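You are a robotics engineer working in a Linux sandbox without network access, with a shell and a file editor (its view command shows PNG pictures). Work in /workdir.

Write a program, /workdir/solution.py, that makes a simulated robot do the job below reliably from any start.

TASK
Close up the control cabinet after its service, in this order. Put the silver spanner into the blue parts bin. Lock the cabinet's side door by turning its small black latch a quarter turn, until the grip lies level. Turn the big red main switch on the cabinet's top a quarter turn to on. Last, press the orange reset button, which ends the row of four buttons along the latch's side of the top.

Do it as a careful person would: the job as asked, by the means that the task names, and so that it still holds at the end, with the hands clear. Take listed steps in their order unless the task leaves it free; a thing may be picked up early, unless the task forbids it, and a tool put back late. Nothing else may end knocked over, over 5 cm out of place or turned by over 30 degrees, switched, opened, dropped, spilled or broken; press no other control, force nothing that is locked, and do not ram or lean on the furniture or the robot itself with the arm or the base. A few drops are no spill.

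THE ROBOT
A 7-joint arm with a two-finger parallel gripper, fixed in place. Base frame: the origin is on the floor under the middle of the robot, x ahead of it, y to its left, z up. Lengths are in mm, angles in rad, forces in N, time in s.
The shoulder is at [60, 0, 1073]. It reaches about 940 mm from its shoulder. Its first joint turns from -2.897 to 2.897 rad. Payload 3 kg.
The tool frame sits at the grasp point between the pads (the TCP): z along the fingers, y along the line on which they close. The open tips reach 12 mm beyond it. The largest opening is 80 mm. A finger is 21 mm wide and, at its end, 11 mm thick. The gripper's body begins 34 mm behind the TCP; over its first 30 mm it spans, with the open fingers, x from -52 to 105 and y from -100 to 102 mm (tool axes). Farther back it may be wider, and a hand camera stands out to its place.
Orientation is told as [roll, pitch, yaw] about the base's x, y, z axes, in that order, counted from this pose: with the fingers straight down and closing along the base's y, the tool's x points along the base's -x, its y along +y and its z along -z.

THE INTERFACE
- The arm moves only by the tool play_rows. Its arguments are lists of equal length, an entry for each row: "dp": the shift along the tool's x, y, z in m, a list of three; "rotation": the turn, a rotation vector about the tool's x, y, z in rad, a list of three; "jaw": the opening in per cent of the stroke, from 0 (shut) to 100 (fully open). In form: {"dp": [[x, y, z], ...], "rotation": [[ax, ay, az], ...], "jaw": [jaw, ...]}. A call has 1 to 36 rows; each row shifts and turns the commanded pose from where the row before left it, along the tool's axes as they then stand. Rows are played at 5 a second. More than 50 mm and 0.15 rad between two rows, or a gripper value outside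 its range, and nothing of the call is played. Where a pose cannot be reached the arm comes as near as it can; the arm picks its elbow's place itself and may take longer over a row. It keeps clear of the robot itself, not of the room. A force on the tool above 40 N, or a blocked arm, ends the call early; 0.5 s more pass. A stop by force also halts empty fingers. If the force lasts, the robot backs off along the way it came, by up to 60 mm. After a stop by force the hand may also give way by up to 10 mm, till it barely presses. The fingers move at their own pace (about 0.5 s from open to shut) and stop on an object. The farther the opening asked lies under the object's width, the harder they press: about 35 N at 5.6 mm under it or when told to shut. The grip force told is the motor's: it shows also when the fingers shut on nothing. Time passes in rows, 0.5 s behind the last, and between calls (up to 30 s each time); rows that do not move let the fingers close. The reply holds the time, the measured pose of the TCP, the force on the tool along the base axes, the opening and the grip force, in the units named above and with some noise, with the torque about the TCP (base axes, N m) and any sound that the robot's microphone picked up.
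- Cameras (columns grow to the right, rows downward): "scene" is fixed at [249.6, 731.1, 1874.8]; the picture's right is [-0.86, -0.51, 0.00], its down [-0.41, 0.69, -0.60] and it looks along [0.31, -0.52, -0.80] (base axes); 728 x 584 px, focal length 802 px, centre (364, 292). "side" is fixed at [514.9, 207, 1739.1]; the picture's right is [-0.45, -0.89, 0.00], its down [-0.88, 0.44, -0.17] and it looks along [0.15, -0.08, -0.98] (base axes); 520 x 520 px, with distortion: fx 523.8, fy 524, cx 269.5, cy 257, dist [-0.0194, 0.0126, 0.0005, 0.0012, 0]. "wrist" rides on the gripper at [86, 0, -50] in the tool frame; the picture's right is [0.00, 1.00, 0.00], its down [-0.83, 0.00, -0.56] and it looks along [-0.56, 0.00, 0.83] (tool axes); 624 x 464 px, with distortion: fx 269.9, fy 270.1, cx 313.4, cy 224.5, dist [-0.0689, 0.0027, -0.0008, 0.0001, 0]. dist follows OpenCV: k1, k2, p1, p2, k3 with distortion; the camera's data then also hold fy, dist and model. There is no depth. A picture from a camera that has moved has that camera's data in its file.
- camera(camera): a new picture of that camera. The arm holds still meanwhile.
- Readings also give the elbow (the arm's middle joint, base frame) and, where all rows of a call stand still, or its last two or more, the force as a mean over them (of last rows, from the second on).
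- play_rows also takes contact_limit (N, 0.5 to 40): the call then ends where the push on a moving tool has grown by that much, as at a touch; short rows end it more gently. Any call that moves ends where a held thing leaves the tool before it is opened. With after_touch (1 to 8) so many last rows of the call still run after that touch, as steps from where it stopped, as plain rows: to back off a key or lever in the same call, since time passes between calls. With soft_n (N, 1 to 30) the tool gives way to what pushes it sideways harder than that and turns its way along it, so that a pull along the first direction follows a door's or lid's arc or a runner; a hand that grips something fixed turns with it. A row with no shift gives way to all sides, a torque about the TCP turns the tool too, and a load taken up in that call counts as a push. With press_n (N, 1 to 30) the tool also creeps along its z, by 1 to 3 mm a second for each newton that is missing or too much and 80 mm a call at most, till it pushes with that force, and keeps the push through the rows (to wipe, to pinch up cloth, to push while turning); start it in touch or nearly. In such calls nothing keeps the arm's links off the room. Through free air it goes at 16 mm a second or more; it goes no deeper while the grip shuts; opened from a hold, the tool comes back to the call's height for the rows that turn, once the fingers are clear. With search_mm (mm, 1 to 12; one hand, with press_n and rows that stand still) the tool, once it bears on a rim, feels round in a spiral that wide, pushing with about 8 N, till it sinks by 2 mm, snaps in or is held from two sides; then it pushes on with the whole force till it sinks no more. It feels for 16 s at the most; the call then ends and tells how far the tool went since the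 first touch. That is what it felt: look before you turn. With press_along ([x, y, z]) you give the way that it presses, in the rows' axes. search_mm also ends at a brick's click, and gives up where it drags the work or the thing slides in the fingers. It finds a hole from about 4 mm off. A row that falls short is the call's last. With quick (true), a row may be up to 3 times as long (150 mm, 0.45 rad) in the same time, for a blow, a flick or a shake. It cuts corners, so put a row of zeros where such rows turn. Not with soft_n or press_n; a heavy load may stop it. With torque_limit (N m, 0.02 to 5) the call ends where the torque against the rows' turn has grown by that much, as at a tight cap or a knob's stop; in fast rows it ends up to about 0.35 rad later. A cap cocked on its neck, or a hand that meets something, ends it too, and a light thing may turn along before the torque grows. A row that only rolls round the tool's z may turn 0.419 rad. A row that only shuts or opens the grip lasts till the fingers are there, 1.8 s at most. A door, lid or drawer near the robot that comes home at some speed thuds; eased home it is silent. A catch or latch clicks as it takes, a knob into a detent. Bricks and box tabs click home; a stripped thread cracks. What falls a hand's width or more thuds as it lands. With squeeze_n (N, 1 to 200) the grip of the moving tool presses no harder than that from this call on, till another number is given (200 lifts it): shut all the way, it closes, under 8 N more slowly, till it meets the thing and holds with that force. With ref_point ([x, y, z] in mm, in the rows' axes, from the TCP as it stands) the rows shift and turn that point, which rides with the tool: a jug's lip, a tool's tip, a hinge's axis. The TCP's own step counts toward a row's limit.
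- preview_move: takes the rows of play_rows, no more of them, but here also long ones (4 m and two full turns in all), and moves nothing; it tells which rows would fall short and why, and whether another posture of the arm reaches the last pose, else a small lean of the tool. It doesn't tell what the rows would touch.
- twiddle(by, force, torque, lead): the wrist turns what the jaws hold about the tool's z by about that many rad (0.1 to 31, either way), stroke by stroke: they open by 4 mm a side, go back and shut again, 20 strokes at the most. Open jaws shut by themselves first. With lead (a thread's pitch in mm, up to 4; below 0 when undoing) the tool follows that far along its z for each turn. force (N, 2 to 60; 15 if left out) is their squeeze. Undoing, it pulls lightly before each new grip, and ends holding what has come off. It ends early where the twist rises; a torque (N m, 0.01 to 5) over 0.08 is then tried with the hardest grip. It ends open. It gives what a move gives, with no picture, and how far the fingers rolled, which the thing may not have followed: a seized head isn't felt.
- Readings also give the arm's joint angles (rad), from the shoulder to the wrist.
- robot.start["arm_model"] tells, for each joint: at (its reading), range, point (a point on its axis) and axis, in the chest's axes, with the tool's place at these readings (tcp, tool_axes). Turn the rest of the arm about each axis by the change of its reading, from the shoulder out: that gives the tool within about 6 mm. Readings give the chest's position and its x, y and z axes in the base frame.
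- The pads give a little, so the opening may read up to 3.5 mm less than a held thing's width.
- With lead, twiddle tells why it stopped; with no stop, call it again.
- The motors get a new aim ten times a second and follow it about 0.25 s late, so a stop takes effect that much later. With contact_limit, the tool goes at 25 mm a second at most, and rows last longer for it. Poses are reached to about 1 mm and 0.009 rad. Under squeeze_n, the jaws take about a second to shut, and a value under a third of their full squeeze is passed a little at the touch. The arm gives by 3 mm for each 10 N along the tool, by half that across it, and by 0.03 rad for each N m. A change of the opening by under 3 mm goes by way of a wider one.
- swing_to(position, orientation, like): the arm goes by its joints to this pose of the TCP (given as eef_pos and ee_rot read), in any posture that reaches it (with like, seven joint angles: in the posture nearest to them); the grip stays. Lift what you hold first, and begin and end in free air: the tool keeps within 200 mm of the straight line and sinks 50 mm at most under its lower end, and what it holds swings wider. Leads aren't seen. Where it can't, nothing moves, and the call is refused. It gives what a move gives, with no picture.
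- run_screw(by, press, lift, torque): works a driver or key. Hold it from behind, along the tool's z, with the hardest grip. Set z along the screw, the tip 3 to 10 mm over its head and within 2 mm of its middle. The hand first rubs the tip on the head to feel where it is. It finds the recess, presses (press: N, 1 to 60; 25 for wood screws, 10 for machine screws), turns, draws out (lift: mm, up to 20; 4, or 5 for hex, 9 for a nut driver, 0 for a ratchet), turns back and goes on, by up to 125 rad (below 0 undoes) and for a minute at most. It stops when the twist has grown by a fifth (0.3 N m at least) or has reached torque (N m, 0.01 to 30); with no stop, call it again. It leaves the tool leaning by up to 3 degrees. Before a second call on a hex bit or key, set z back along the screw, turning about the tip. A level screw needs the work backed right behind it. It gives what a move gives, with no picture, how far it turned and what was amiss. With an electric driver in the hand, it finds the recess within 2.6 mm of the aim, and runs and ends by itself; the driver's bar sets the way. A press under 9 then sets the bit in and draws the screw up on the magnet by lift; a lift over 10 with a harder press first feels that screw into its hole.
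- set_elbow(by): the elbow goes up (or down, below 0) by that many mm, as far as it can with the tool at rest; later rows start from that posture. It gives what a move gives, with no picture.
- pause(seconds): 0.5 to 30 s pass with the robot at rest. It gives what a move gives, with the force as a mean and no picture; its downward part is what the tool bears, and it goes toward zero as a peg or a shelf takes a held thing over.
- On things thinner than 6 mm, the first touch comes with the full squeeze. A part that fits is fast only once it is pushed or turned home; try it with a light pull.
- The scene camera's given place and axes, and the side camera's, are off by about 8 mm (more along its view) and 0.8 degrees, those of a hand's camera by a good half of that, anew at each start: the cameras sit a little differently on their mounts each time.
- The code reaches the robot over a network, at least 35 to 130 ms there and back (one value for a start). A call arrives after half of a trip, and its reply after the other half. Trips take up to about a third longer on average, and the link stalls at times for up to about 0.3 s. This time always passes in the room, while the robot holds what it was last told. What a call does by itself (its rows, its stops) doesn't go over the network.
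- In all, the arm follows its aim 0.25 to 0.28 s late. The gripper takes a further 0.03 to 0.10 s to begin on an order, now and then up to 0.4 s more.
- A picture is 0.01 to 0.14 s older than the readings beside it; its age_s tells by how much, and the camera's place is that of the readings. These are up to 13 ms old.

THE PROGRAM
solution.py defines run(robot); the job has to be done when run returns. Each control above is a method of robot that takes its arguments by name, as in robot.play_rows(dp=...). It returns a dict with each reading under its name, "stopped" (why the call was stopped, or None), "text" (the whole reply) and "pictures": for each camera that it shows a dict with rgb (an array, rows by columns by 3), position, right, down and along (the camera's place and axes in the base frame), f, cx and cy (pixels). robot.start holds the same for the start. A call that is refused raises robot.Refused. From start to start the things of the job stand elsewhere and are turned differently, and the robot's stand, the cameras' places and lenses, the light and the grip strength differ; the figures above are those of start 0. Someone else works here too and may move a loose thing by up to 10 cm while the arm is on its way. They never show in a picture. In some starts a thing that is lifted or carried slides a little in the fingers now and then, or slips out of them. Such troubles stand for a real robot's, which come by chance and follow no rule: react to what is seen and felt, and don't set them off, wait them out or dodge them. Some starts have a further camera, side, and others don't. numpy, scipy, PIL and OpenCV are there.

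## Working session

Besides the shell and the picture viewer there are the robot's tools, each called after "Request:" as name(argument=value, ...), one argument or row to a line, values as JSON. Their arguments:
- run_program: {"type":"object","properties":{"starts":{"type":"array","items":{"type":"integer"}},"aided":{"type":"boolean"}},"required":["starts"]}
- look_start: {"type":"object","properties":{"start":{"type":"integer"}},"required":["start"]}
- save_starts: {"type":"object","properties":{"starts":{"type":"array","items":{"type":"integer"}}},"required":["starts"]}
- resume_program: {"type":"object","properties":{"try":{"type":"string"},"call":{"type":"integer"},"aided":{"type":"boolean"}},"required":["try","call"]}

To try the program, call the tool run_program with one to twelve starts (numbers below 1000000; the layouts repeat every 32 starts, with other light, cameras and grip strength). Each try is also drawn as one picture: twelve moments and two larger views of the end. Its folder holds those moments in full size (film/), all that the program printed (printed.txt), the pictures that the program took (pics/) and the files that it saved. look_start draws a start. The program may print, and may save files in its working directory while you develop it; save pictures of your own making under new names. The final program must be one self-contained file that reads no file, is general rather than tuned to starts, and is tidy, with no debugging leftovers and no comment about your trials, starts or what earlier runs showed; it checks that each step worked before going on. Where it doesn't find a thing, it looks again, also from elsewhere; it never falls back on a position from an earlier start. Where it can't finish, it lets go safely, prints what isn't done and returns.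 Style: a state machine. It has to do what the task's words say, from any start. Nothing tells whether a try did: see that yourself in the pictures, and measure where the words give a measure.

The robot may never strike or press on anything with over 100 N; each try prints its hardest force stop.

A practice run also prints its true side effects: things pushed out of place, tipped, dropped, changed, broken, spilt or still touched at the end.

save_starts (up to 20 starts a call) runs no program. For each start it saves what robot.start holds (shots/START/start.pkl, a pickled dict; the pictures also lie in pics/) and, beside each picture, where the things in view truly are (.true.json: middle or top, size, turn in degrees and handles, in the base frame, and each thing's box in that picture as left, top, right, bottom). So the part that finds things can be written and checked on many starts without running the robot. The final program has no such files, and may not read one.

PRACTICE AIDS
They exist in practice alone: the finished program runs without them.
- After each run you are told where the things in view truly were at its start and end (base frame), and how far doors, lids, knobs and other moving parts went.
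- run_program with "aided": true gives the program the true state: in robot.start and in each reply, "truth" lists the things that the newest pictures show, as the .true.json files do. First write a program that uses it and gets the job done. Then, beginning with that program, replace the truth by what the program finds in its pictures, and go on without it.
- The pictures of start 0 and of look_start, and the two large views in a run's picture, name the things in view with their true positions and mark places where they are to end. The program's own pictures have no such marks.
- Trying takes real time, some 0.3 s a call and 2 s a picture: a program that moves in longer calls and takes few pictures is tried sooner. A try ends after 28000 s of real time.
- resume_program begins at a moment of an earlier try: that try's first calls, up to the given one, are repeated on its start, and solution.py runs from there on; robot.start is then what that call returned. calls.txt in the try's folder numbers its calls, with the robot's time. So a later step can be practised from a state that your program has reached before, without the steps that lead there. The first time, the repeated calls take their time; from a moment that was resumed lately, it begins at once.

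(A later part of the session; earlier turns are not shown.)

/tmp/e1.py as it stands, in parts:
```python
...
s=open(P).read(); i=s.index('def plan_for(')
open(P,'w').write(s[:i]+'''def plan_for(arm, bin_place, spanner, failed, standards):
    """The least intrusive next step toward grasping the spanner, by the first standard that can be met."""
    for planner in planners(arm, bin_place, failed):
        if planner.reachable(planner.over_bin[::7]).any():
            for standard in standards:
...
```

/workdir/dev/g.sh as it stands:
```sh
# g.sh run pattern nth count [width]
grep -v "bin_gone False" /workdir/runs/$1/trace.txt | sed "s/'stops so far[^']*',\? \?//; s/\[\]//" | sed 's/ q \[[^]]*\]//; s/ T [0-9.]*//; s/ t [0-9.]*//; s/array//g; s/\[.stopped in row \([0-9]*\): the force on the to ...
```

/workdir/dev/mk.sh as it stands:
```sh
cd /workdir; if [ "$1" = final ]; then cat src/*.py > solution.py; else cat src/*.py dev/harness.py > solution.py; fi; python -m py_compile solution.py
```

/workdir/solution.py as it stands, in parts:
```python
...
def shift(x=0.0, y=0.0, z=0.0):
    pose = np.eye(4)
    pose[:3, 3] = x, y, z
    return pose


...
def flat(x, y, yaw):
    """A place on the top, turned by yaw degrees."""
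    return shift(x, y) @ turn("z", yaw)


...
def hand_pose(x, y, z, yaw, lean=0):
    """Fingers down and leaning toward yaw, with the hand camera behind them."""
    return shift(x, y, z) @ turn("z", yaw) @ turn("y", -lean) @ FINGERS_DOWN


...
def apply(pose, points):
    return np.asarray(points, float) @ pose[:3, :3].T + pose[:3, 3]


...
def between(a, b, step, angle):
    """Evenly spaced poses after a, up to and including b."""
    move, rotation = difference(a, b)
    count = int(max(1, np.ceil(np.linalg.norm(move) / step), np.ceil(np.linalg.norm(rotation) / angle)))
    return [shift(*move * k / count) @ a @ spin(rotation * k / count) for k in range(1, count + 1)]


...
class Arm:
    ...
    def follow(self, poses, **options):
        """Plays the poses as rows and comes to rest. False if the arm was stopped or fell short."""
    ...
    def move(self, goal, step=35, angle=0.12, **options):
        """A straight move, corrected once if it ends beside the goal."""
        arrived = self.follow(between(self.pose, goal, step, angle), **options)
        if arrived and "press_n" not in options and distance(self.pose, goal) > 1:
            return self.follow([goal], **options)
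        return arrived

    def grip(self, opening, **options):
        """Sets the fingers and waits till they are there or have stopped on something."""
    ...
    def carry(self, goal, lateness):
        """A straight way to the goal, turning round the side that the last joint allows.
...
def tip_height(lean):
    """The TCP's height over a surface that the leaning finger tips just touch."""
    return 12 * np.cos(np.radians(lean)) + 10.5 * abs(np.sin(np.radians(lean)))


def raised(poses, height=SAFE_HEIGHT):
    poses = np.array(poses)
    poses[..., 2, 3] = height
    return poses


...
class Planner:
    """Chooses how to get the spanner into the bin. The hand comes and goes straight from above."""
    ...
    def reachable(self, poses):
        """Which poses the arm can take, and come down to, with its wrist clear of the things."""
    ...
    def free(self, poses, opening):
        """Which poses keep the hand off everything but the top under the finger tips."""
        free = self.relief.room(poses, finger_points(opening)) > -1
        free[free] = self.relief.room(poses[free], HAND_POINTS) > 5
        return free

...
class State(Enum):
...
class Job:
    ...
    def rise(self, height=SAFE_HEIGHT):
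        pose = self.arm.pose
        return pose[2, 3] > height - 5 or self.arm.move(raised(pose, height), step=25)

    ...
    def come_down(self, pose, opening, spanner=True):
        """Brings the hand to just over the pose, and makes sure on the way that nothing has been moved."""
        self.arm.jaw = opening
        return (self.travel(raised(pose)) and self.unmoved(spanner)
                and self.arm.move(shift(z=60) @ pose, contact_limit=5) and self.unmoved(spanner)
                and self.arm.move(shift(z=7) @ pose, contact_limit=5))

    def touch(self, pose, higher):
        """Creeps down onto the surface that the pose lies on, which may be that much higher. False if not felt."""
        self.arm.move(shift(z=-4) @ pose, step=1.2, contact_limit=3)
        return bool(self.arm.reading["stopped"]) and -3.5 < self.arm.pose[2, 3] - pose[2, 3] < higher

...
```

```bash
cd /workdir && for r in 026_start13 026_start3; do echo == $r; grep -B2 -A2 "40 N" runs/$r/trace.txt | sed 's/ q \[[^]]*\]//; s/; the commanded pose[^]]*//' | cut -c1-210; done; tail -3 runs/026_start13/printed.txt | cut -c1-900;  tail -3 runs/026_start22/printed.txt | cut -c1-900; tail -3 runs/026_start21/printed.txt | cut -c1-900; tail -3 runs/026_start3/printed.txt | cut -c1-900
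```

```text
== 026_start13
      play_ 11 {'contact_limit': 3} [ 21.1 160.   11.2] F [-0.1, 1.3, 0.1] T 0.04 open 30.0 t 105.2 ["stopped in row 10: the force on the tool changed by as much as was asked] 
      play_ 2  [ 21.1 160.2  11.1] F [-1.4, 0.6, 2.7] T 0.06 open 29.9 t 106.1  
      play_ 2 {'squeeze_n': 14} [ 21.  160.3  11.1] F [0.4, -0.7, 2.0] T 0.02 open 14.9 t 107.3 ['stops so far: 1, the hardest at 40 N', 'stopped in row 1: the force on the tool passed its limit at 40 N (the re
      play_ 2 {'squeeze_n': 14} [ 20.9 159.9  11.1] F [-0.4, -0.6, 1.1] T 0.08 open 16.2 t 108.1 ['stops so far: 2, the hardest at 40 N', 'stopped in row 1: the force on the tool passed its limit at 40 N (the r
      play_ 2 {'squeeze_n': 14} [ 20.8 160.   11.2] F [-0.5, 0.2, 0.1] T 0.05 open 13.5 G 12.5 t 109.6 ['stops so far: 2, the hardest at 40 N'] 
      play_ 2 {'squeeze_n': 14} [ 20.8 160.   11.2] F [0.5, -0.5, 1.0] T 0.05 open 13.5 G 12.6 t 110.6 ['stops so far: 2, the hardest at 40 N'] 
      play_ 2  [ 20.1 159.9  31.5] F [0.4, 0.3, -1.0] T 0.04 open 13.5 G 12.7 t 111.6 ['stops so far: 2, the hardest at 40 N'] inhand [-2. -1.  8.] vs [-4. -0.  7.] tilt 1 vs 0
      play_ 2  [ 19.7 160.8  51. ] F [-0.2, -0.5, -0.7] T 0.01 open 13.5 G 12.5 t 112.6 ['stops so far: 2, the hardest at 40 N'] inhand [-3. -1.  8.] vs [-4. -0.  7.] tilt 1 vs 0
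      play_ 2  [ 19.8 160.8  72.8] F [0.7, -0.1, 0.0] T 0.04 open 13.5 G 12.1 t 113.6 ['stops so far: 2, the hardest at 40 N'] inhand [-3. -1.  9.] vs [-4. -0.  7.] tilt 1 vs 0
      play_ 2  [ 21.8 158.4  89.5] F [0.2, -0.5, -0.8] T 0.01 open 8.8 t 114.6 ['stops so far: 2, the hardest at 40 N'] inhand [ 5. 16. 87.] vs [-4. -0.  7.] tilt 1 vs 0
      play_ 2  [ 21.6 160.5 108. ] F [0.3, 0.6, 0.1] T 0.02 open 0.3 G 14.4 t 115.6 ['stops so far: 2, the hardest at 40 N', 'stopped in row 2: the held thing left the tool] inhand [  5.  14. 105.] vs [-4. -0. 
      play_ 2  [ 21.5 160.4 107.9] F [-0.1, -0.7, 0.2] T 0.03 open 30.1 t 116.8 ['stops so far: 2, the hardest at 40 N'] 
      play_ 2  [ 22.4 160.2  88.8] F [0.6, -0.4, 0.4] T 0.02 open 30.1 t 121.9 ['stops so far: 2, the hardest at 40 N'] 
      play_ 5  [  8.4 169.8  89.5] F [0.1, 0.5, 0.2] T 0.03 open 30.1 t 123.5 ['stops so far: 2, the hardest at 40 N'] 
      play_ 4 {'contact_limit': 5} [  7.5 168.8  19.1] F [0.0, -0.1, 0.2] T 0.01 open 30.1 t 127.1 ['stops so far: 2, the hardest at 40 N'] 
      play_ 11 {'contact_limit': 3} [  7.9 169.6  10.9] F [-0.6, -0.5, 0.6] T 0.05 open 30.1 t 129.7 ['stops so far: 2, the hardest at 40 N', "stopped in row 10: the force on the tool changed by as much as was 
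      play_ 2  [  7.  170.5  10.9] F [-0.8, -1.2, 2.2] T 0.08 open 30.3 t 130.6 ['stops so far: 2, the hardest at 40 N'] 
      play_ 2 {'squeeze_n': 7} [  7.2 170.6  10.9] F [0.2, -0.3, 2.8] T 0.04 open 13.7 G 8.4 t 132.8 ['stops so far: 2, the hardest at 40 N'] 
      play_ 2 {'squeeze_n': 7} [  7.2 170.6  10.9] F [-1.2, -0.2, 3.1] T 0.08 open 13.7 G 7.7 t 133.8 ['stops so far: 2, the hardest at 40 N'] 
      play_ 2  [  7.5 170.3  30.5] F [-0.7, -1.1, 0.3] T 0.03 open 13.7 G 8.2 t 134.8 ['stops so far: 2, the hardest at 40 N'] inhand [-4. -1.  8.] vs [-3.  1.  6.] tilt 1 vs 0
      play_ 2  [  8.3 169.8  51.1] F [0.1, 0.0, -0.6] T 0.03 open 13.7 G 8.6 t 135.8 ['stops so far: 2, the hardest at 40 N'] inhand [-4. -1.  8.] vs [-3.  1.  6.] tilt 1 vs 0
      play_ 2  [  8.8 168.9  70.1] F [-0.1, -0.1, -0.8] T 0.03 open 13.7 G 8.0 t 136.7 ['stops so far: 2, the hardest at 40 N'] inhand [-4. -1.  8.] vs [-3.  1.  6.] tilt 1 vs 0
      play_ 2  [  8.5 168.8  88.9] F [1.1, 0.1, -1.1] T 0.02 open 13.7 G 7.7 t 137.7 ['stops so far: 2, the hardest at 40 N'] inhand [-3. -2.  8.] vs [-3.  1.  6.] tilt 1 vs 0
      play_ 2  [  8.6 169.3 109.6] F [-0.6, 0.9, -0.8] T 0.02 open 13.7 G 8.3 t 138.7 ['stops so far: 2, the hardest at 40 N'] inhand [-3. -1.  9.] vs [-3.  1.  6.] tilt 1 vs 0
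      play_ 2  [  8.5 168.3  89.4] F [0.3, -0.2, -1.3] T 0.02 open 13.7 G 8.5 t 139.6 ['stops so far: 2, the hardest at 40 N'] inhand [-3. -1.  8.] vs [-3.  1.  6.] tilt 1 vs 0
      play_ 2  [  7.6 169.   68.2] F [0.0, -0.4, 0.3] T 0.03 open 0.0 G 7.1 t 141.6 ['stops so far: 2, the hardest at 40 N', 'stopped in row 2: the held thing left the tool] inhand [-1. -1. 65.] vs [-3.  1.  6.
      play_ 2  [  7.6 169.1  68.2] F [0.9, 0.1, 0.2] T 0.03 open 29.9 t 142.8 ['stops so far: 2, the hardest at 40 N'] 
      play_ 2  [  7.  168.7  89.9] F [0.3, -0.3, 0.0] T 0.04 open 29.9 t 148.4 ['stops so far: 2, the hardest at 40 N'] 
      play_ 3  [  5.1 167.9  90.3] F [-0.2, -0.8, 0.3] T 0.06 open 29.9 t 149.6 ['stops so far: 2, the hardest at 40 N'] 
      play_ 4 {'contact_limit': 5} [  7.  167.8  18.3] F [0.0, 0.7, 0.0] T 0.04 open 29.9 t 153.2 ['stops so far: 2, the hardest at 40 N'] 
      play_ 11 {'contact_limit': 3} [  6.2 168.   11. ] F [-0.3, 0.4, -0.4] T 0.03 open 29.9 t 155.7 ['stops so far: 2, the hardest at 40 N', "stopped in row 10: the force on the tool changed by as much as was 
      play_ 2  [  6.3 168.1  11. ] F [-1.4, 1.1, 2.2] T 0.09 open 29.9 t 156.7 ['stops so far: 2, the hardest at 40 N'] 
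      play_ 2 {'squeeze_n': 25} [  6.5 167.9  11. ] F [0.0, 0.4, 2.9] T 0.04 open 12.6 G 23.8 t 158.1 ['stops so far: 2, the hardest at 40 N'] 
      play_ 2 {'squeeze_n': 25} [  6.5 167.9  11. ] F [-0.5, -0.9, 2.3] T 0.07 open 12.6 G 23.6 t 159.1 ['stops so far: 2, the hardest at 40 N'] 
      play_ 2  [  6.1 168.3  30.1] F [0.2, 0.0, -1.8] T 0.05 open 12.6 G 23.2 t 160.1 ['stops so far: 2, the hardest at 40 N'] inhand [-2. -1.  8.] vs [-2.  0.  6.] tilt 1 vs 0
      play_ 2  [  5.9 168.3  50.7] F [-0.1, 0.1, -1.0] T 0.06 open 12.6 G 22.5 t 161.1 ['stops so far: 2, the hardest at 40 N'] inhand [-2. -1.  8.] vs [-2.  0.  6.] tilt 1 vs 0
      play_ 2  [  5.3 169.   69.7] F [0.2, -0.7, 0.7] T 0.02 open 12.6 G 23.2 t 162.0 ['stops so far: 2, the hardest at 40 N'] inhand [-2. -1.  8.] vs [-2.  0.  6.] tilt 1 vs 0
      play_ 2  [  5.4 169.   89.3] F [0.1, 0.0, -1.0] T 0.05 open 12.6 G 23.0 t 163.0 ['stops so far: 2, the hardest at 40 N'] inhand [-2. -1.  8.] vs [-2.  0.  6.] tilt 1 vs 0
      play_ 2  [  5.  168.6 108.9] F [0.0, 0.4, -1.1] T 0.05 open 12.6 G 23.3 t 164.0 ['stops so far: 2, the hardest at 40 N'] inhand [-2. -0.  8.] vs [-2.  0.  6.] tilt 1 vs 0
      play_ 2  [  5.1 169.2  90.1] F [-0.1, 0.7, -0.4] T 0.03 open 12.6 G 23.5 t 165.0 ['stops so far: 2, the hardest at 40 N'] inhand [-2. -1.  8.] vs [-2.  0.  6.] tilt 1 vs 0
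      play_ 2  [  4.9 169.4  69.7] F [0.3, 0.3, -1.1] T 0.04 open 12.6 G 23.4 t 166.0 ['stops so far: 2, the hardest at 40 N'] inhand [-2. -1.  8.] vs [-2.  0.  6.] tilt 1 vs 0
      play_ 2  [  4.8 168.6  49.2] F [-0.3, 0.0, -0.6] T 0.02 open 12.6 G 22.7 t 167.0 ['stops so far: 2, the hardest at 40 N'] inhand [-2. -0.  8.] vs [-2.  0.  6.] tilt 1 vs 0
      play_ 2  [  5.6 168.1  30. ] F [-0.1, -0.2, -0.9] T 0.02 open 12.6 G 23.0 t 167.9 ['stops so far: 2, the hardest at 40 N'] inhand [-2. -1.  8.] vs [-2.  0.  6.] tilt 1 vs 0
      play_ 2  [  5.8 168.5  12.2] F [0.5, 0.2, -0.3] T 0.03 open 12.6 G 23.3 t 168.9 ['stops so far: 2, the hardest at 40 N'] inhand [-2. -1.  8.] vs [-2.  0.  6.] tilt 1 vs 0
      play_ 2  [  5.8 168.5  12.2] F [-1.6, 0.3, 0.2] T 0.05 open 30.1 t 170.1 ['stops so far: 2, the hardest at 40 N'] 
      play_ 4  [  4.8 168.8  89.9] F [-0.4, -0.5, -0.1] T 0.04 open 30.1 t 177.6 ['stops so far: 2, the hardest at 40 N'] 
      play_ 3  [  4.2 167.6  90.4] F [0.4, -0.1, 0.4] T 0.04 open 30.1 t 178.8 ['stops so far: 2, the hardest at 40 N'] 
      play_ 4 {'contact_limit': 5} [  4.7 165.   17.2] F [-0.2, 0.4, -0.7] T 0.05 open 30.1 t 182.4 ['stops so far: 2, the hardest at 40 N'] 
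      play_ 2 {'contact_limit': 5} [  5.  169.   19.8] F [0.1, -0.4, 0.1] T 0.04 open 30.1 t 183.4 ['stops so far: 2, the hardest at 40 N'] 
      play_ 11 {'contact_limit': 3} [  5.  169.7  11.1] F [-0.6, -0.6, -0.1] T 0.02 open 30.1 t 186.2 ['stops so far: 2, the hardest at 40 N', "stopped in row 11: the force on the tool changed by as much as was
      play_ 2  [  5.  170.   11.1] F [-0.3, 1.0, 2.5] T 0.05 open 30.1 t 187.2 ['stops so far: 2, the hardest at 40 N'] 
      play_ 2 {'squeeze_n': 14} [  5.1 169.7  11.1] F [-1.3, -0.5, 2.7] T 0.05 open 13.3 G 13.7 t 188.8 ['stops so far: 2, the hardest at 40 N'] 
      play_ 2 {'squeeze_n': 14} [  5.1 169.7  11.1] F [-0.1, 0.2, 2.7] T 0.07 open 13.3 G 13.4 t 189.8 ['stops so far: 2, the hardest at 40 N'] 
      play_ 2  [  4.2 169.5  30.3] F [-0.4, -0.5, -0.4] T 0.03 open 13.2 G 12.9 t 190.7 ['stops so far: 2, the hardest at 40 N'] inhand [-2. -1.  8.] vs [-3. -2.  6.] tilt 1 vs 0
      play_ 2  [  4.4 170.2  50.1] F [0.0, -0.2, -0.7] T 0.05 open 13.2 G 12.5 t 191.7 ['stops so far: 2, the hardest at 40 N'] inhand [-2. -1.  8.] vs [-3. -2.  6.] tilt 1 vs 0
      play_ 2  [  4.5 169.5  70.1] F [0.1, 0.0, -1.1] T 0.02 open 13.2 G 13.0 t 192.8 ['stops so far: 2, the hardest at 40 N'] inhand [-2. -1.  8.] vs [-3. -2.  6.] tilt 1 vs 0
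      play_ 2  [  3.8 170.5  90.6] F [1.5, 0.6, 0.7] T 0.04 open 13.2 G 12.4 t 193.8 ['stops so far: 2, the hardest at 40 N'] inhand [-2. -1.  9.] vs [-3. -2.  6.] tilt 1 vs 0
      play_ 2  [  5.5 170.3 110.3] F [0.5, 0.4, 0.4] T 0.02 open 13.2 G 12.6 t 194.8 ['stops so far: 2, the hardest at 40 N'] inhand [-3. -1.  8.] vs [-3. -2.  6.] tilt 1 vs 0
      play_ 2  [  4.7 170.1  90.2] F [0.5, 0.0, -0.9] T 0.04 open 13.2 G 12.6 t 195.7 ['stops so far: 2, the hardest at 40 N'] inhand [-3. -1.  8.] vs [-3. -2.  6.] tilt 1 vs 0
      play_ 2  [  5.  170.   70.4] F [0.0, 0.1, -0.3] T 0.01 open 13.2 G 12.8 t 196.7 ['stops so far: 2, the hardest at 40 N'] inhand [-3. -1.  8.] vs [-3. -2.  6.] tilt 1 vs 0
      play_ 2  [  5.6 169.1  49.8] F [0.1, 0.1, -1.3] T 0.06 open 13.2 G 12.1 t 197.7 ['stops so far: 2, the hardest at 40 N'] inhand [-2. -0.  8.] vs [-3. -2.  6.] tilt 1 vs 0
      play_ 2  [  4.7 168.7  30.2] F [-0.1, 0.5, -1.1] T 0.04 open 13.2 G 12.9 t 198.7 ['stops so far: 2, the hardest at 40 N'] inhand [-2. -1.  8.] vs [-3. -2.  6.] tilt 1 vs 0
      play_ 2  [  3.8 169.5  12. ] F [-0.4, 0.0, -1.5] T 0.05 open 13.2 G 13.6 t 199.7 ['stops so far: 2, the hardest at 40 N'] inhand [-3. -1.  8.] vs [-3. -2.  6.] tilt 1 vs 0
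      play_ 2  [  3.8 169.5  12. ] F [-1.8, -0.4, -0.7] T 0.04 open 30.2 t 200.8 ['stops so far: 2, the hardest at 40 N'] 
      play_ 4  [  5.1 168.9  89.6] F [-0.3, -0.4, -1.0] T 0.05 open 30.2 t 207.0 ['stops so far: 2, the hardest at 40 N'] 
      play_ 3  [  3.  167.7  90.1] F [0.4, -0.6, -0.2] T 0.06 open 30.2 t 208.2 ['stops so far: 2, the hardest at 40 N'] 
      play_ 4 {'contact_limit': 5} [  3.8 167.4  19.4] F [-0.5, 0.3, -0.4] T 0.01 open 30.2 t 211.8 ['stops so far: 2, the hardest at 40 N'] 
      play_ 11 {'contact_limit': 3} [  2.4 168.1  10.9] F [-0.3, 0.5, 1.3] T 0.01 open 30.2 t 214.3 ['stops so far: 2, the hardest at 40 N', "stopped in row 9: the force on the tool changed by as much as was as
      play_ 2  [  2.5 168.   10.9] F [-0.8, -0.3, 0.2] T 0.05 open 30.2 t 215.3 ['stops so far: 2, the hardest at 40 N'] 
      play_ 2 {'squeeze_n': 7} [  2.5 168.2  11. ] F [-0.9, -0.3, 2.5] T 0.05 open 13.2 G 8.6 t 217.4 ['stops so far: 2, the hardest at 40 N'] 
      play_ 2 {'squeeze_n': 7} [  2.5 168.2  11. ] F [0.1, 0.0, 1.3] T 0.05 open 13.2 G 7.8 t 218.4 ['stops so far: 2, the hardest at 40 N'] 
      play_ 2  [  2.3 168.5  30.6] F [-0.2, 0.4, 0.1] T 0.05 open 10.9 t 219.4 ['stops so far: 2, the hardest at 40 N'] inhand [-3. -2. 28.] vs [-3. -0.  6.] tilt 1 vs 0
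      play_ 2  [  2.6 169.   40.7] F [0.8, -0.2, 0.3] T 0.03 open 0.0 G 8.7 t 220.4 ['stops so far: 2, the hardest at 40 N', 'stopped in row 2: the held thing left the tool] inhand [-3. -2. 38.] vs [-3. -0.  6.
      play_ 2  [  2.2 168.7  40. ] F [-0.1, -0.2, 1.0] T 0.02 open 30.0 t 221.5 ['stops so far: 2, the hardest at 40 N'] 
      play_ 3  [  1.9 167.7  88.1] F [0.0, 0.0, -0.2] T 0.03 open 30.0 t 226.5 ['stops so far: 2, the hardest at 40 N'] 
      play_ 2  [  2.6 169.5  90.2] F [-0.5, 0.8, 0.3] T 0.04 open 30.0 t 227.4 ['stops so far: 2, the hardest at 40 N'] 
      play_ 3  [  2.1 167.   91.8] F [-0.1, -0.2, -0.6] T 0.04 open 30.0 t 228.6 ['stops so far: 2, the hardest at 40 N'] 
      play_ 4 {'contact_limit': 5} [  2.3 167.2  19.4] F [0.0, -0.6, -0.3] T 0.05 open 30.0 t 232.3 ['stops so far: 2, the hardest at 40 N'] 
      play_ 11 {'contact_limit': 3} [  3.2 167.   11.1] F [-0.4, -0.3, -0.5] T 0.02 open 30.0 t 234.9 ['stops so far: 2, the hardest at 40 N', "stopped in row 10: the force on the tool changed by as much as was
      play_ 2  [  3.3 167.1  11. ] F [-1.3, -0.1, 2.3] T 0.07 open 30.0 t 235.9 ['stops so far: 2, the hardest at 40 N'] 
      play_ 2 {'squeeze_n': 25} [  3.7 167.6  11.1] F [-0.1, 0.4, 2.1] T 0.02 open 20.6 t 236.8 ['stops so far: 3, the hardest at 40 N', 'stopped in row 1: the force on the tool passed its limit at 40 N (the re
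      play_ 2 {'squeeze_n': 25} [  3.6 167.7  11.3] F [-0.2, -0.9, -1.0] T 0.02 open 12.6 G 23.3 t 238.2 ['stops so far: 3, the hardest at 40 N'] 
      play_ 2 {'squeeze_n': 25} [  3.6 167.7  11.3] F [0.5, 0.0, -0.1] T 0.07 open 12.6 G 22.9 t 239.1 ['stops so far: 3, the hardest at 40 N'] 
      play_ 2  [  3.5 166.6  31.5] F [0.3, -0.5, -1.2] T 0.02 open 12.6 G 23.7 t 240.1 ['stops so far: 3, the hardest at 40 N'] inhand [-2. -1.  8.] vs [-2. -1.  7.] tilt 1 vs 0
      play_ 2  [  3.4 166.8  51. ] F [-0.9, -0.2, -0.5] T 0.04 open 0.1 G 5.1 t 241.9 ['stops so far: 3, the hardest at 40 N', 'stopped in row 2: the held thing left the tool] inhand [-1.  0. 48.] vs [-2. -1.  
      play_ 2  [  3.4 166.8  51. ] F [0.6, -0.9, 0.2] T 0.02 open 30.0 t 243.1 ['stops so far: 3, the hardest at 40 N'] 
      play_ 3  [  4.2 165.6  90.3] F [-0.8, -0.1, -0.3] T 0.02 open 30.0 t 249.8 ['stops so far: 3, the hardest at 40 N'] 
      play_ 3  [  1.7 167.1  89.8] F [0.4, -0.1, -0.7] T 0.03 open 30.0 t 250.9 ['stops so far: 3, the hardest at 40 N'] 
      play_ 4 {'contact_limit': 5} [  2.1 166.7  18.6] F [-0.1, 0.1, -0.3] T 0.04 open 30.0 t 254.6 ['stops so far: 3, the hardest at 40 N'] 
      play_ 11 {'contact_limit': 3} [  1.8 166.5  10.9] F [-0.5, 1.0, 0.1] T 0.02 open 30.0 t 257.3 ['stops so far: 3, the hardest at 40 N', "stopped in row 11: the force on the tool changed by as much as was a
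      play_ 2  [  2.  166.6  10.9] F [-0.3, 0.3, 2.4] T 0.04 open 30.0 t 258.4 ['stops so far: 3, the hardest at 40 N'] 
      play_ 2 {'squeeze_n': 14} [  1.9 167.   10.9] F [-0.9, 1.2, 3.1] T 0.02 open 13.5 G 12.9 t 260.2 ['stops so far: 3, the hardest at 40 N'] 
      play_ 2 {'squeeze_n': 14} [  1.9 167.   10.9] F [-0.2, 0.1, 2.7] T 0.03 open 13.5 G 13.0 t 261.1 ['stops so far: 3, the hardest at 40 N'] 
      play_ 2  [  2.6 166.9  30.7] F [-0.7, -0.4, -1.9] T 0.03 open 13.5 G 12.3 t 262.1 ['stops so far: 3, the hardest at 40 N'] inhand [-2. -1.  9.] vs [-3.  0.  6.] tilt 1 vs 0
      play_ 2  [  2.6 167.6  50.6] F [0.6, 0.0, 0.7] T 0.02 open 13.5 G 12.9 t 263.2 ['stops so far: 3, the hardest at 40 N'] inhand [-3. -1.  9.] vs [-3.  0.  6.] tilt 1 vs 0
< truncated lines 97-163 >
...at 40 N'] 
      play_ 2  [ -3.  155.8  29.9] F [-0.6, 0.9, 1.3] T 0.04 open 8.0 t 371.6 ['stops so far: 5, the hardest at 40 N'] inhand [-3. -1. 27.] vs [-3.  0.  6.] tilt 1 vs 0
      play_ 2  [ -2.4 155.3  35.7] F [-0.9, 0.2, 1.6] T 0.04 open 0.1 t 372.5 ['stops so far: 5, the hardest at 40 N', 'stopped in row 2: the held thing left the tool] inhand [-2. -1. 33.] vs [-3.  0.  6.] tilt
      play_ 2  [ -2.9 155.3  35.2] F [-0.1, 0.6, 0.9] T 0.01 open 30.0 t 373.7 ['stops so far: 5, the hardest at 40 N'] 
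      play_ 3  [ -1.4 156.7  89.1] F [-0.6, 0.1, -0.4] T 0.04 open 30.0 t 380.3 ['stops so far: 5, the hardest at 40 N'] 
      play_ 3  [ -1.8 155.8  89. ] F [-0.2, 0.4, -0.6] T 0.02 open 30.0 t 381.4 ['stops so far: 5, the hardest at 40 N'] 
      play_ 4 {'contact_limit': 5} [ -4.5 152.5  19. ] F [-1.0, -0.4, 0.2] T 0.02 open 30.0 t 385.0 ['stops so far: 5, the hardest at 40 N'] 
      play_ 2 {'contact_limit': 5} [ -3.  154.2  19.2] F [1.1, 0.0, 0.7] T 0.06 open 30.0 t 386.0 ['stops so far: 5, the hardest at 40 N'] 
      play_ 11 {'contact_limit': 3} [ -2.3 154.3  11. ] F [0.1, 0.1, -0.2] T 0.08 open 30.0 t 388.6 ['stops so far: 5, the hardest at 40 N', "stopped in row 10: the force on the tool changed by as much as was a
      play_ 2  [ -2.4 154.3  11. ] F [-1.2, 1.1, 2.5] T 0.02 open 29.7 t 389.6 ['stops so far: 5, the hardest at 40 N'] 
      play_ 2 {'squeeze_n': 25} [ -2.3 154.3  10.9] F [-1.1, 0.3, 2.8] T 0.11 open 12.8 G 22.4 t 391.2 ['stops so far: 5, the hardest at 40 N'] 
      play_ 2 {'squeeze_n': 25} [ -2.3 154.4  10.9] F [-0.2, -0.3, 1.9] T 0.13 open 12.8 G 22.5 t 392.1 ['stops so far: 5, the hardest at 40 N'] 
      play_ 2  [ -3.  154.1  30.1] F [-0.4, 0.7, -0.6] T 0.02 open 12.8 G 22.2 t 393.1 ['stops so far: 5, the hardest at 40 N'] inhand [-2. -0.  8.] vs [-2.  0.  6.] tilt 1 vs 0
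      play_ 2  [ -2.6 154.7  52.3] F [0.7, 0.7, -0.7] T 0.03 open 12.8 G 22.7 t 394.1 ['stops so far: 5, the hardest at 40 N'] inhand [-2. -1.  8.] vs [-2.  0.  6.] tilt 1 vs 0
      play_ 2  [ -2.5 155.1  70.1] F [0.7, 0.2, 0.1] T 0.04 open 12.8 G 22.7 t 395.1 ['stops so far: 5, the hardest at 40 N'] inhand [-3. -1.  8.] vs [-2.  0.  6.] tilt 1 vs 0
      play_ 2  [ -3.1 153.8  91.5] F [-0.3, -0.5, -1.5] T 0.03 open 12.8 G 23.2 t 396.1 ['stops so far: 5, the hardest at 40 N'] inhand [-2. -0.  8.] vs [-2.  0.  6.] tilt 1 vs 0
      play_ 2  [ -3.6 154.3 111.1] F [0.3, -0.3, -0.7] T 0.02 open 12.8 G 23.1 t 397.1 ['stops so far: 5, the hardest at 40 N'] inhand [-3. -1.  8.] vs [-2.  0.  6.] tilt 1 vs 0
      play_ 2  [ -3.5 155.   90.2] F [-0.8, -0.3, 0.1] T 0.05 open 12.8 G 22.5 t 398.0 ['stops so far: 5, the hardest at 40 N'] inhand [-2. -1.  8.] vs [-2.  0.  6.] tilt 1 vs 0
      play_ 2  [ -3.4 154.8  70.1] F [-0.4, -0.3, -1.2] T 0.01 open 12.8 G 22.5 t 399.0 ['stops so far: 5, the hardest at 40 N'] inhand [-3. -1.  8.] vs [-2.  0.  6.] tilt 1 vs 0
      play_ 2  [ -2.4 154.3  49.9] F [0.3, 0.2, -1.4] T 0.02 open 12.8 G 22.3 t 400.0 ['stops so far: 5, the hardest at 40 N'] inhand [-2. -1.  8.] vs [-2.  0.  6.] tilt 1 vs 0
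      play_ 2  [ -2.3 155.   29.1] F [-0.4, -0.2, -0.7] T 0.03 open 12.8 G 22.8 t 401.0 ['stops so far: 5, the hardest at 40 N'] inhand [-2. -1.  8.] vs [-2.  0.  6.] tilt 1 vs 0
      play_ 2  [ -2.4 155.5  11.2] F [-0.2, -0.4, 1.7] T 0.05 open 12.5 G 21.9 t 402.0 ['stops so far: 5, the hardest at 40 N'] inhand [17. -0.  8.] vs [-2.  0.  6.] tilt 1 vs 0
      play_ 2  [ -2.1 155.3  11.1] F [-0.9, -0.2, 3.8] T 0.03 open 30.7 t 403.1 ['stops so far: 5, the hardest at 40 N']  MOVED spanner [-6.  5.  0.]
The cabinet is closed up.
== 026_start3
      play_ 2  [ 67.2 161.6  51.7] F [0.0, 0.7, -0.8] T 0.02 open 13.1 G 23.1 t 279.9  inhand [-1. -1. 10.] vs [-1.  0.  9.] tilt 1 vs 0
      play_ 2  [ 67.  161.5  32. ] F [0.0, -0.3, -1.8] T 0.02 open 13.1 G 22.9 t 280.9  inhand [-0. -1. 10.] vs [-1.  0.  9.] tilt 1 vs 0
      play_ 2  [ 66.8 161.1  13. ] F [0.1, 0.6, -0.1] T 0.14 open 13.1 G 23.6 t 282.1 ['stops so far: 1, the hardest at 40 N', 'stopped in row 2: the force on the tool passed its limit at 40 N (the readings are
      play_ 2  [ 66.6 160.9  13. ] F [-0.1, -1.5, 0.1] T 0.02 open 29.9 t 283.3 ['stops so far: 1, the hardest at 40 N'] 
      play_ 4  [ 67.3 160.5  90.2] F [0.1, 0.1, -0.3] T 0.05 open 29.9 t 286.2 ['stops so far: 1, the hardest at 40 N'] 
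      play_ 3  [ 68.  159.3  90.3] F [0.5, 0.9, 0.3] T 0.02 open 29.9 t 287.4 ['stops so far: 1, the hardest at 40 N'] 
      play_ 3 {'contact_limit': 5} [ 67.8 159.7  20.6] F [-0.7, -0.2, 0.1] T 0.04 open 29.9 t 291.0 ['stops so far: 1, the hardest at 40 N'] 
      play_ 11 {'contact_limit': 3} [ 67.6 159.7  12.8] F [-0.4, 0.1, 0.3] T 0.02 open 29.9 t 293.6 ['stops so far: 1, the hardest at 40 N', "stopped in row 10: the force on the tool changed by as much as was a
      play_ 2  [ 67.3 159.2  12.8] F [-0.4, -0.8, 2.5] T 0.07 open 30.0 t 294.6 ['stops so far: 1, the hardest at 40 N'] 
      play_ 2 {'squeeze_n': 14} [ 67.1 159.4  12.8] F [-0.4, 0.0, 3.6] T 0.02 open 13.0 G 10.1 t 296.4 ['stops so far: 1, the hardest at 40 N'] 
      play_ 2 {'squeeze_n': 14} [ 67.1 159.4  12.8] F [-0.4, -0.7, 3.4] T 0.02 open 13.0 G 11.0 t 297.3 ['stops so far: 1, the hardest at 40 N'] 
      play_ 2  [ 66.6 159.   31.2] F [0.4, -0.2, -1.0] T 0.03 open 12.9 G 13.5 t 298.3 ['stops so far: 1, the hardest at 40 N'] inhand [-1. -1. 10.] vs [-2.  0.  8.] tilt 1 vs 0
      play_ 2  [ 67.8 158.7  50.4] F [-0.5, -0.9, -0.7] T 0.06 open 12.9 G 13.9 t 299.3 ['stops so far: 1, the hardest at 40 N'] inhand [-2. -1. 10.] vs [-2.  0.  8.] tilt 1 vs 0
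      play_ 2  [ 67.9 158.7  71.8] F [0.3, 0.2, -0.7] T 0.04 open 12.9 G 13.4 t 300.2 ['stops so far: 1, the hardest at 40 N'] inhand [-2. -1. 10.] vs [-2.  0.  8.] tilt 1 vs 0
      play_ 2  [ 68.6 158.9  91.2] F [-0.6, 0.9, -1.3] T 0.01 open 12.9 G 13.5 t 301.2 ['stops so far: 1, the hardest at 40 N'] inhand [-1. -1. 10.] vs [-2.  0.  8.] tilt 1 vs 0
      play_ 2  [ 68.1 159.2 111.1] F [0.9, 0.2, -1.1] T 0.01 open 12.9 G 13.7 t 302.2 ['stops so far: 1, the hardest at 40 N'] inhand [-1. -1. 10.] vs [-2.  0.  8.] tilt 1 vs 0
      play_ 2  [ 68.5 159.2  91.8] F [-0.5, 0.3, -1.5] T 0.04 open 12.9 G 13.6 t 303.2 ['stops so far: 1, the hardest at 40 N'] inhand [-1. -1. 10.] vs [-2.  0.  8.] tilt 1 vs 0
      play_ 2  [ 68.2 158.   71.7] F [-0.3, 0.2, -1.8] T 0.02 open 12.9 G 13.6 t 304.1 ['stops so far: 1, the hardest at 40 N'] inhand [-2. -1. 10.] vs [-2.  0.  8.] tilt 1 vs 0
      play_ 2  [ 68.2 159.5  50.4] F [0.3, 0.9, -0.8] T 0.02 open 12.9 G 13.7 t 305.1 ['stops so far: 1, the hardest at 40 N'] inhand [-2. -1.  9.] vs [-2.  0.  8.] tilt 1 vs 0
      play_ 2  [ 68.4 159.   30.2] F [0.1, -0.6, -0.9] T 0.03 open 12.9 G 13.8 t 306.1 ['stops so far: 1, the hardest at 40 N'] inhand [-2. -1. 10.] vs [-2.  0.  8.] tilt 1 vs 0
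      play_ 2  [ 66.7 160.2  14.5] F [-0.1, -0.6, -1.0] T 0.04 open 12.9 G 14.6 t 307.0 ['stops so far: 1, the hardest at 40 N'] inhand [-1. -1. 10.] vs [-2.  0.  8.] tilt 1 vs 0
      play_ 2  [ 66.7 160.2  14.6] F [-0.6, 0.1, 0.6] T 0.05 open 29.9 t 308.2 ['stops so far: 1, the hardest at 40 N'] 
      play_ 4  [ 67.6 159.7  91.2] F [0.1, 0.3, -1.0] T 0.02 open 29.9 t 311.7 ['stops so far: 1, the hardest at 40 N'] 
      play_ 3  [ 66.5 160.2  90.9] F [-0.2, 0.1, -0.3] T 0.01 open 29.9 t 312.9 ['stops so far: 1, the hardest at 40 N'] 
      play_ 3 {'contact_limit': 5} [ 65.6 159.7  21.5] F [-0.5, 1.1, 0.1] T 0.04 open 29.9 t 316.4 ['stops so far: 1, the hardest at 40 N'] 
      play_ 11 {'contact_limit': 3} [ 66.  160.2  12.9] F [0.1, 0.0, -0.6] T 0.02 open 29.9 t 319.2 ['stops so far: 1, the hardest at 40 N', "stopped in row 11: the force on the tool changed by as much as was a
      play_ 2  [ 66.1 160.3  12.9] F [-0.9, 0.7, 0.5] T 0.02 open 29.9 t 320.2 ['stops so far: 1, the hardest at 40 N'] 
      play_ 2 {'squeeze_n': 7} [ 66.3 160.3  12.9] F [-0.5, 0.9, 1.2] T 0.03 open 13.6 G 7.9 t 322.4 ['stops so far: 1, the hardest at 40 N'] 
      play_ 2 {'squeeze_n': 7} [ 66.3 160.3  12.9] F [0.4, -1.2, 0.4] T 0.0 open 13.6 G 8.5 t 323.4 ['stops so far: 1, the hardest at 40 N'] 
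      play_ 2  [ 67.  159.8  32.5] F [-0.6, 0.6, -1.6] T 0.04 open 13.6 G 8.1 t 324.4 ['stops so far: 1, the hardest at 40 N'] inhand [-1. -1. 10.] vs [-2. -1.  9.] tilt 1 vs 0
      play_ 2  [ 67.5 159.9  52.7] F [-0.2, -0.1, -0.4] T 0.04 open 13.6 G 8.3 t 325.3 ['stops so far: 1, the hardest at 40 N'] inhand [-1. -1. 11.] vs [-2. -1.  9.] tilt 1 vs 0
      play_ 2  [ 66.9 160.9  72.5] F [0.0, -0.1, -0.6] T 0.05 open 13.6 G 7.7 t 326.3 ['stops so far: 1, the hardest at 40 N'] inhand [-2. -1. 11.] vs [-2. -1.  9.] tilt 1 vs 0
      play_ 2  [ 66.5 160.9  90.7] F [-0.4, -0.8, -1.7] T 0.04 open 13.6 G 8.9 t 327.3 ['stops so far: 1, the hardest at 40 N'] inhand [-1. -0. 11.] vs [-2. -1.  9.] tilt 1 vs 0
      play_ 2  [ 68.1 161.6 111.5] F [0.2, -0.1, -0.8] T 0.03 open 13.6 G 7.9 t 328.2 ['stops so far: 1, the hardest at 40 N'] inhand [-1. -1. 10.] vs [-2. -1.  9.] tilt 1 vs 0
      play_ 2  [ 64.6 159.5  93.4] F [0.1, -0.2, -0.8] T 0.02 open 13.6 G 8.4 t 329.2 ['stops so far: 1, the hardest at 40 N'] inhand [-1. -1. 10.] vs [-2. -1.  9.] tilt 1 vs 0
      play_ 2  [ 64.3 158.6  72.9] F [-0.3, 0.4, -1.0] T 0.02 open 13.6 G 8.6 t 330.1 ['stops so far: 1, the hardest at 40 N'] inhand [-1. -1. 10.] vs [-2. -1.  9.] tilt 1 vs 0
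      play_ 2  [ 65.3 160.8  52.1] F [0.1, 0.4, -1.0] T 0.01 open 13.6 G 8.2 t 331.1 ['stops so far: 1, the hardest at 40 N'] inhand [-2. -1. 10.] vs [-2. -1.  9.] tilt 1 vs 0
      play_ 2  [ 66.5 160.9  30.9] F [-1.0, -0.8, -0.5] T 0.05 open 13.6 G 8.4 t 332.1 ['stops so far: 1, the hardest at 40 N'] inhand [-2. -1. 11.] vs [-2. -1.  9.] tilt 1 vs 0
      play_ 2  [ 67.6 160.9  13.2] F [-0.3, 0.6, -0.4] T 0.03 open 13.6 G 8.9 t 333.1 ['stops so far: 1, the hardest at 40 N'] inhand [-1. -1. 10.] vs [-2. -1.  9.] tilt 1 vs 0
      play_ 2  [ 67.6 160.9  13.2] F [0.4, -0.2, 0.5] T 0.03 open 30.2 t 334.2 ['stops so far: 1, the hardest at 40 N'] 
      play_ 4  [ 66.9 161.9  91.4] F [0.5, 0.7, 0.3] T 0.04 open 30.2 t 338.1 ['stops so far: 1, the hardest at 40 N'] 
      play_ 2  [ 64.8 159.9  89.5] F [0.2, -0.5, 0.2] T 0.02 open 30.2 t 339.0 ['stops so far: 1, the hardest at 40 N'] 
      play_ 3  [ 67.7 159.8  89.2] F [-1.0, -0.1, -0.2] T 0.04 open 30.2 t 340.2 ['stops so far: 1, the hardest at 40 N'] 
      play_ 3 {'contact_limit': 5} [ 67.9 159.5  18.3] F [0.7, -1.0, -0.1] T 0.03 open 30.2 t 343.8 ['stops so far: 1, the hardest at 40 N'] 
      play_ 2 {'contact_limit': 5} [ 68.4 160.4  20.7] F [0.5, -0.2, 0.4] T 0.01 open 30.2 t 344.7 ['stops so far: 1, the hardest at 40 N'] 
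      play_ 11 {'contact_limit': 3} [ 67.  160.2  13. ] F [-0.9, -0.7, 1.7] T 0.04 open 30.2 t 347.5 ['stops so far: 1, the hardest at 40 N', "stopped in row 11: the force on the tool changed by as much as was 
      play_ 2  [ 67.1 160.2  13. ] F [-0.1, -1.4, 2.9] T 0.08 open 30.2 t 348.5 ['stops so far: 1, the hardest at 40 N'] 
      play_ 2 {'squeeze_n': 25} [ 67.2 159.9  12.9] F [0.7, -0.1, 3.2] T 0.11 open 13.2 G 23.1 t 350.1 ['stops so far: 1, the hardest at 40 N'] 
      play_ 2 {'squeeze_n': 25} [ 67.1 159.9  12.9] F [-0.8, -1.6, 4.4] T 0.12 open 13.2 G 22.4 t 351.0 ['stops so far: 1, the hardest at 40 N'] 
      play_ 2  [ 65.6 160.9  31.1] F [0.4, -0.6, -1.3] T 0.03 open 13.2 G 22.2 t 352.0 ['stops so far: 1, the hardest at 40 N'] inhand [-3. -1. 10.] vs [-2. -1.  9.] tilt 1 vs 0
      play_ 2  [ 66.3 160.3  51.5] F [0.3, 1.1, -0.9] T 0.04 open 13.2 G 22.9 t 353.0 ['stops so far: 1, the hardest at 40 N'] inhand [-2. -1. 11.] vs [-2. -1.  9.] tilt 1 vs 0
      play_ 2  [ 65.7 160.6  72.2] F [-1.1, 0.2, -1.3] T 0.04 open 13.2 G 22.4 t 353.9 ['stops so far: 1, the hardest at 40 N'] inhand [-3. -1. 10.] vs [-2. -1.  9.] tilt 1 vs 0
      play_ 2  [ 66.6 160.2  91.9] F [-0.8, -0.4, -0.8] T 0.02 open 13.2 G 22.1 t 354.9 ['stops so far: 1, the hardest at 40 N'] inhand [-2. -1. 10.] vs [-2. -1.  9.] tilt 1 vs 0
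      play_ 2  [ 66.3 160.  111.9] F [-0.4, 0.0, -1.0] T 0.03 open 13.2 G 22.8 t 355.9 ['stops so far: 1, the hardest at 40 N'] inhand [-3. -1. 10.] vs [-2. -1.  9.] tilt 1 vs 0
      play_ 2  [ 66.3 160.1  91.9] F [0.5, -1.0, -0.6] T 0.06 open 13.2 G 22.5 t 356.9 ['stops so far: 1, the hardest at 40 N'] inhand [-3. -1. 10.] vs [-2. -1.  9.] tilt 1 vs 0
      play_ 2  [ 65.6 160.5  72.5] F [0.0, -0.3, -0.7] T 0.04 open 13.2 G 22.4 t 357.9 ['stops so far: 1, the hardest at 40 N'] inhand [-3. -1. 11.] vs [-2. -1.  9.] tilt 1 vs 0
      play_ 2  [ 65.9 160.5  52.9] F [0.5, -0.4, -1.1] T 0.02 open 13.2 G 22.6 t 358.8 ['stops so far: 1, the hardest at 40 N'] inhand [-3. -1. 10.] vs [-2. -1.  9.] tilt 1 vs 0
      play_ 2  [ 65.5 159.9  33.2] F [0.5, -0.3, -1.9] T 0.03 open 13.2 G 22.5 t 359.8 ['stops so far: 1, the hardest at 40 N'] inhand [-2. -1. 10.] vs [-2. -1.  9.] tilt 1 vs 0
      play_ 2  [ 66.3 159.4  14. ] F [-0.2, 0.3, 0.1] T 0.05 open 13.2 G 22.3 t 360.8 ['stops so far: 1, the hardest at 40 N'] inhand [-2. -1. 10.] vs [-2. -1.  9.] tilt 1 vs 0
      play_ 2  [ 66.3 159.5  14.1] F [-0.1, 0.3, -0.5] T 0.05 open 30.2 t 361.9 ['stops so far: 1, the hardest at 40 N'] 
The cabinet is closed up.
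solution.py:1437: RuntimeWarning: invalid value encountered in arccos
  _brief.append(f'<{sq} l{np.degrees(np.arccos(-pose[2,2])):.0f} z{z:.1f} o{o} {"LOST%d"%lost if lost else "held"}>')
.. DRAG [ner30] CHOOSE GRASP <14 l0 z-1.5 o13.5 LOST100> <7 l0 z-1.8 o13.7 LOST60> <25 l0 z-1.7 o12.6 held> <14 l0 z-1.6 o13.3 held> <7 lnan z-1.8 o13.2 LOST40> <25 l0 z-1.6 o12.6 LOST40> <14 lnan z-1.8 o13.5 held> <7 lnan z-1.7 o13.5 held> <25 l0 z-1.6 o13.3 held> <14 l0 z-1.6 o13.1 LOST40> <7 l0 z-1.6 o13.6 LOST40> [ner8] <25 l0 z-1.7 o12.8 held> The cabinet is closed up.
.. DRAG [ner71] SURVEY CHOOSE SLIDE_BIN [bin47] SURVEY CHOOSE DRAG [ner30] CHOOSE GRASP <14 l20 z-0.1 o13.0 held> <7 l20 z0.1 o13.5 LOST80> <25 l10 z0.2 o13.1 held> <14 l10 z0.2 o13.7 held> <7 l10 z0.2 o13.6 held> <25 l10 z0.4 o13.1 held> <14 l10 z0.1 o13.4 held> <7 l10 z0.4 o13.4 held> <25 l10 z-0.0 o13.2 held> <14 l10 z0.3 o13.1 held> <7 l10 z0.3 o13.6 held> <25 l10 z0.1 o13.2 held> The cabinet is closed up.
.. GRASP <14 l10 z-0.7 o12.9 held> <7 l10 z-0.5 o13.1 held> <25 l10 z-0.8 o12.8 held> <14 l10 z-0.5 o12.7 LOST80> <7 l10 z-0.7 o13.5 held> <25 l10 z-0.5 o12.5 held> <14 l10 z-0.7 o12.9 held> <7 l10 z-0.4 o13.1 held> <25 l10 z-0.7 o12.6 held> <14 l10 z-0.4 o13.0 held> <7 l10 z-0.6 o13.7 held> <25 l10 z-0.5 o12.5 held> The cabinet is closed up.
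.. GRASP [ner87] <14 l10 z-1.2 o13.1 held> <7 l10 z-1.2 o13.3 held> <25 l10 z-1.1 o12.7 held> <14 l10 z-1.4 o13.0 held> <7 l10 z-1.3 o13.4 held> <25 l10 z-1.2 o12.9 held> <14 l10 z-1.0 o13.4 held> <7 l10 z-1.3 o13.4 held> <25 l10 z-1.2 o13.1 held> <14 l10 z-1.5 o13.0 held> <7 l10 z-1.4 o13.6 held> <25 l10 z-1.3 o13.2 held> The cabinet is closed up.
```

```bash
cd /workdir && cat > dev/x_grip.py <<'E'

class Job(Job):
    def grasp(s):
        arm=s.arm; F=arm.frame; out=[]
        s.come_down(s.plan.pose,30); s.rise(90)
        for k in range(18):
            t={t['name']:t for t in s.robot.r.camera(camera='scene')['truth']}['spanner']
            c=apply(np.linalg.inv(F),t['centre']); sp=np.array([c[0],c[1],t['yaw']-np.degrees(np.arctan2(F[1,0],F[0,0]))])
            L=(0,20,10)[k%3]
            tab=np.array([hand_pose(a,0,tip_height(l),y,l) for a in(3,-3,9) for y in(0,180) for l in {L,-L}])
            pl=Planner(arm,s.bin,4); ps=flat(*sp)@tab; ps=ps[pl.free(ps,30)]; ps=ps[pl.reachable(ps)]
            if c[2]>8 or c[2]<-5: _brief.append('gone'); break
            if not len(ps): _brief.append(f'<no{L}>'); continue
            pose=ps[0]; arm.jaw=30
            arm.move(raised(arm.pose,90)); arm.follow(list(arm.carry(raised(pose,90),1))); arm.move(shift(z=7)@pose,contact_limit=5); s.touch(pose,3.5)
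            n=s.stops()
            arm.move(shift(z=-0.3)@arm.pose); arm.grip(0,squeeze_n=20); g=arm.pose; o=arm.opening
            s.held=np.linalg.inv(g)@flat(*sp); lost=None
            for h in (20,60,100,60,20,3):
                arm.follow(between(arm.pose,shift(z=h)@g,20,1))
                if arm.opening<3: lost=h; break
            s.held=None; arm.grip(30)
            _brief.append(f'<l{L} {"LOST%d"%lost if lost else "ok"}{" S" if s.stops()>n else ""}>')
        return State.DONE
    def stops(s):
        import re
        m=re.search(r'stops so far: (\d+)',s.arm.reading['text']); return int(m[1]) if m else 0
E
sh dev/mk.sh && cat dev/x_grip.py >> solution.py && python -m py_compile solution.py
```

```text
(no output)
```

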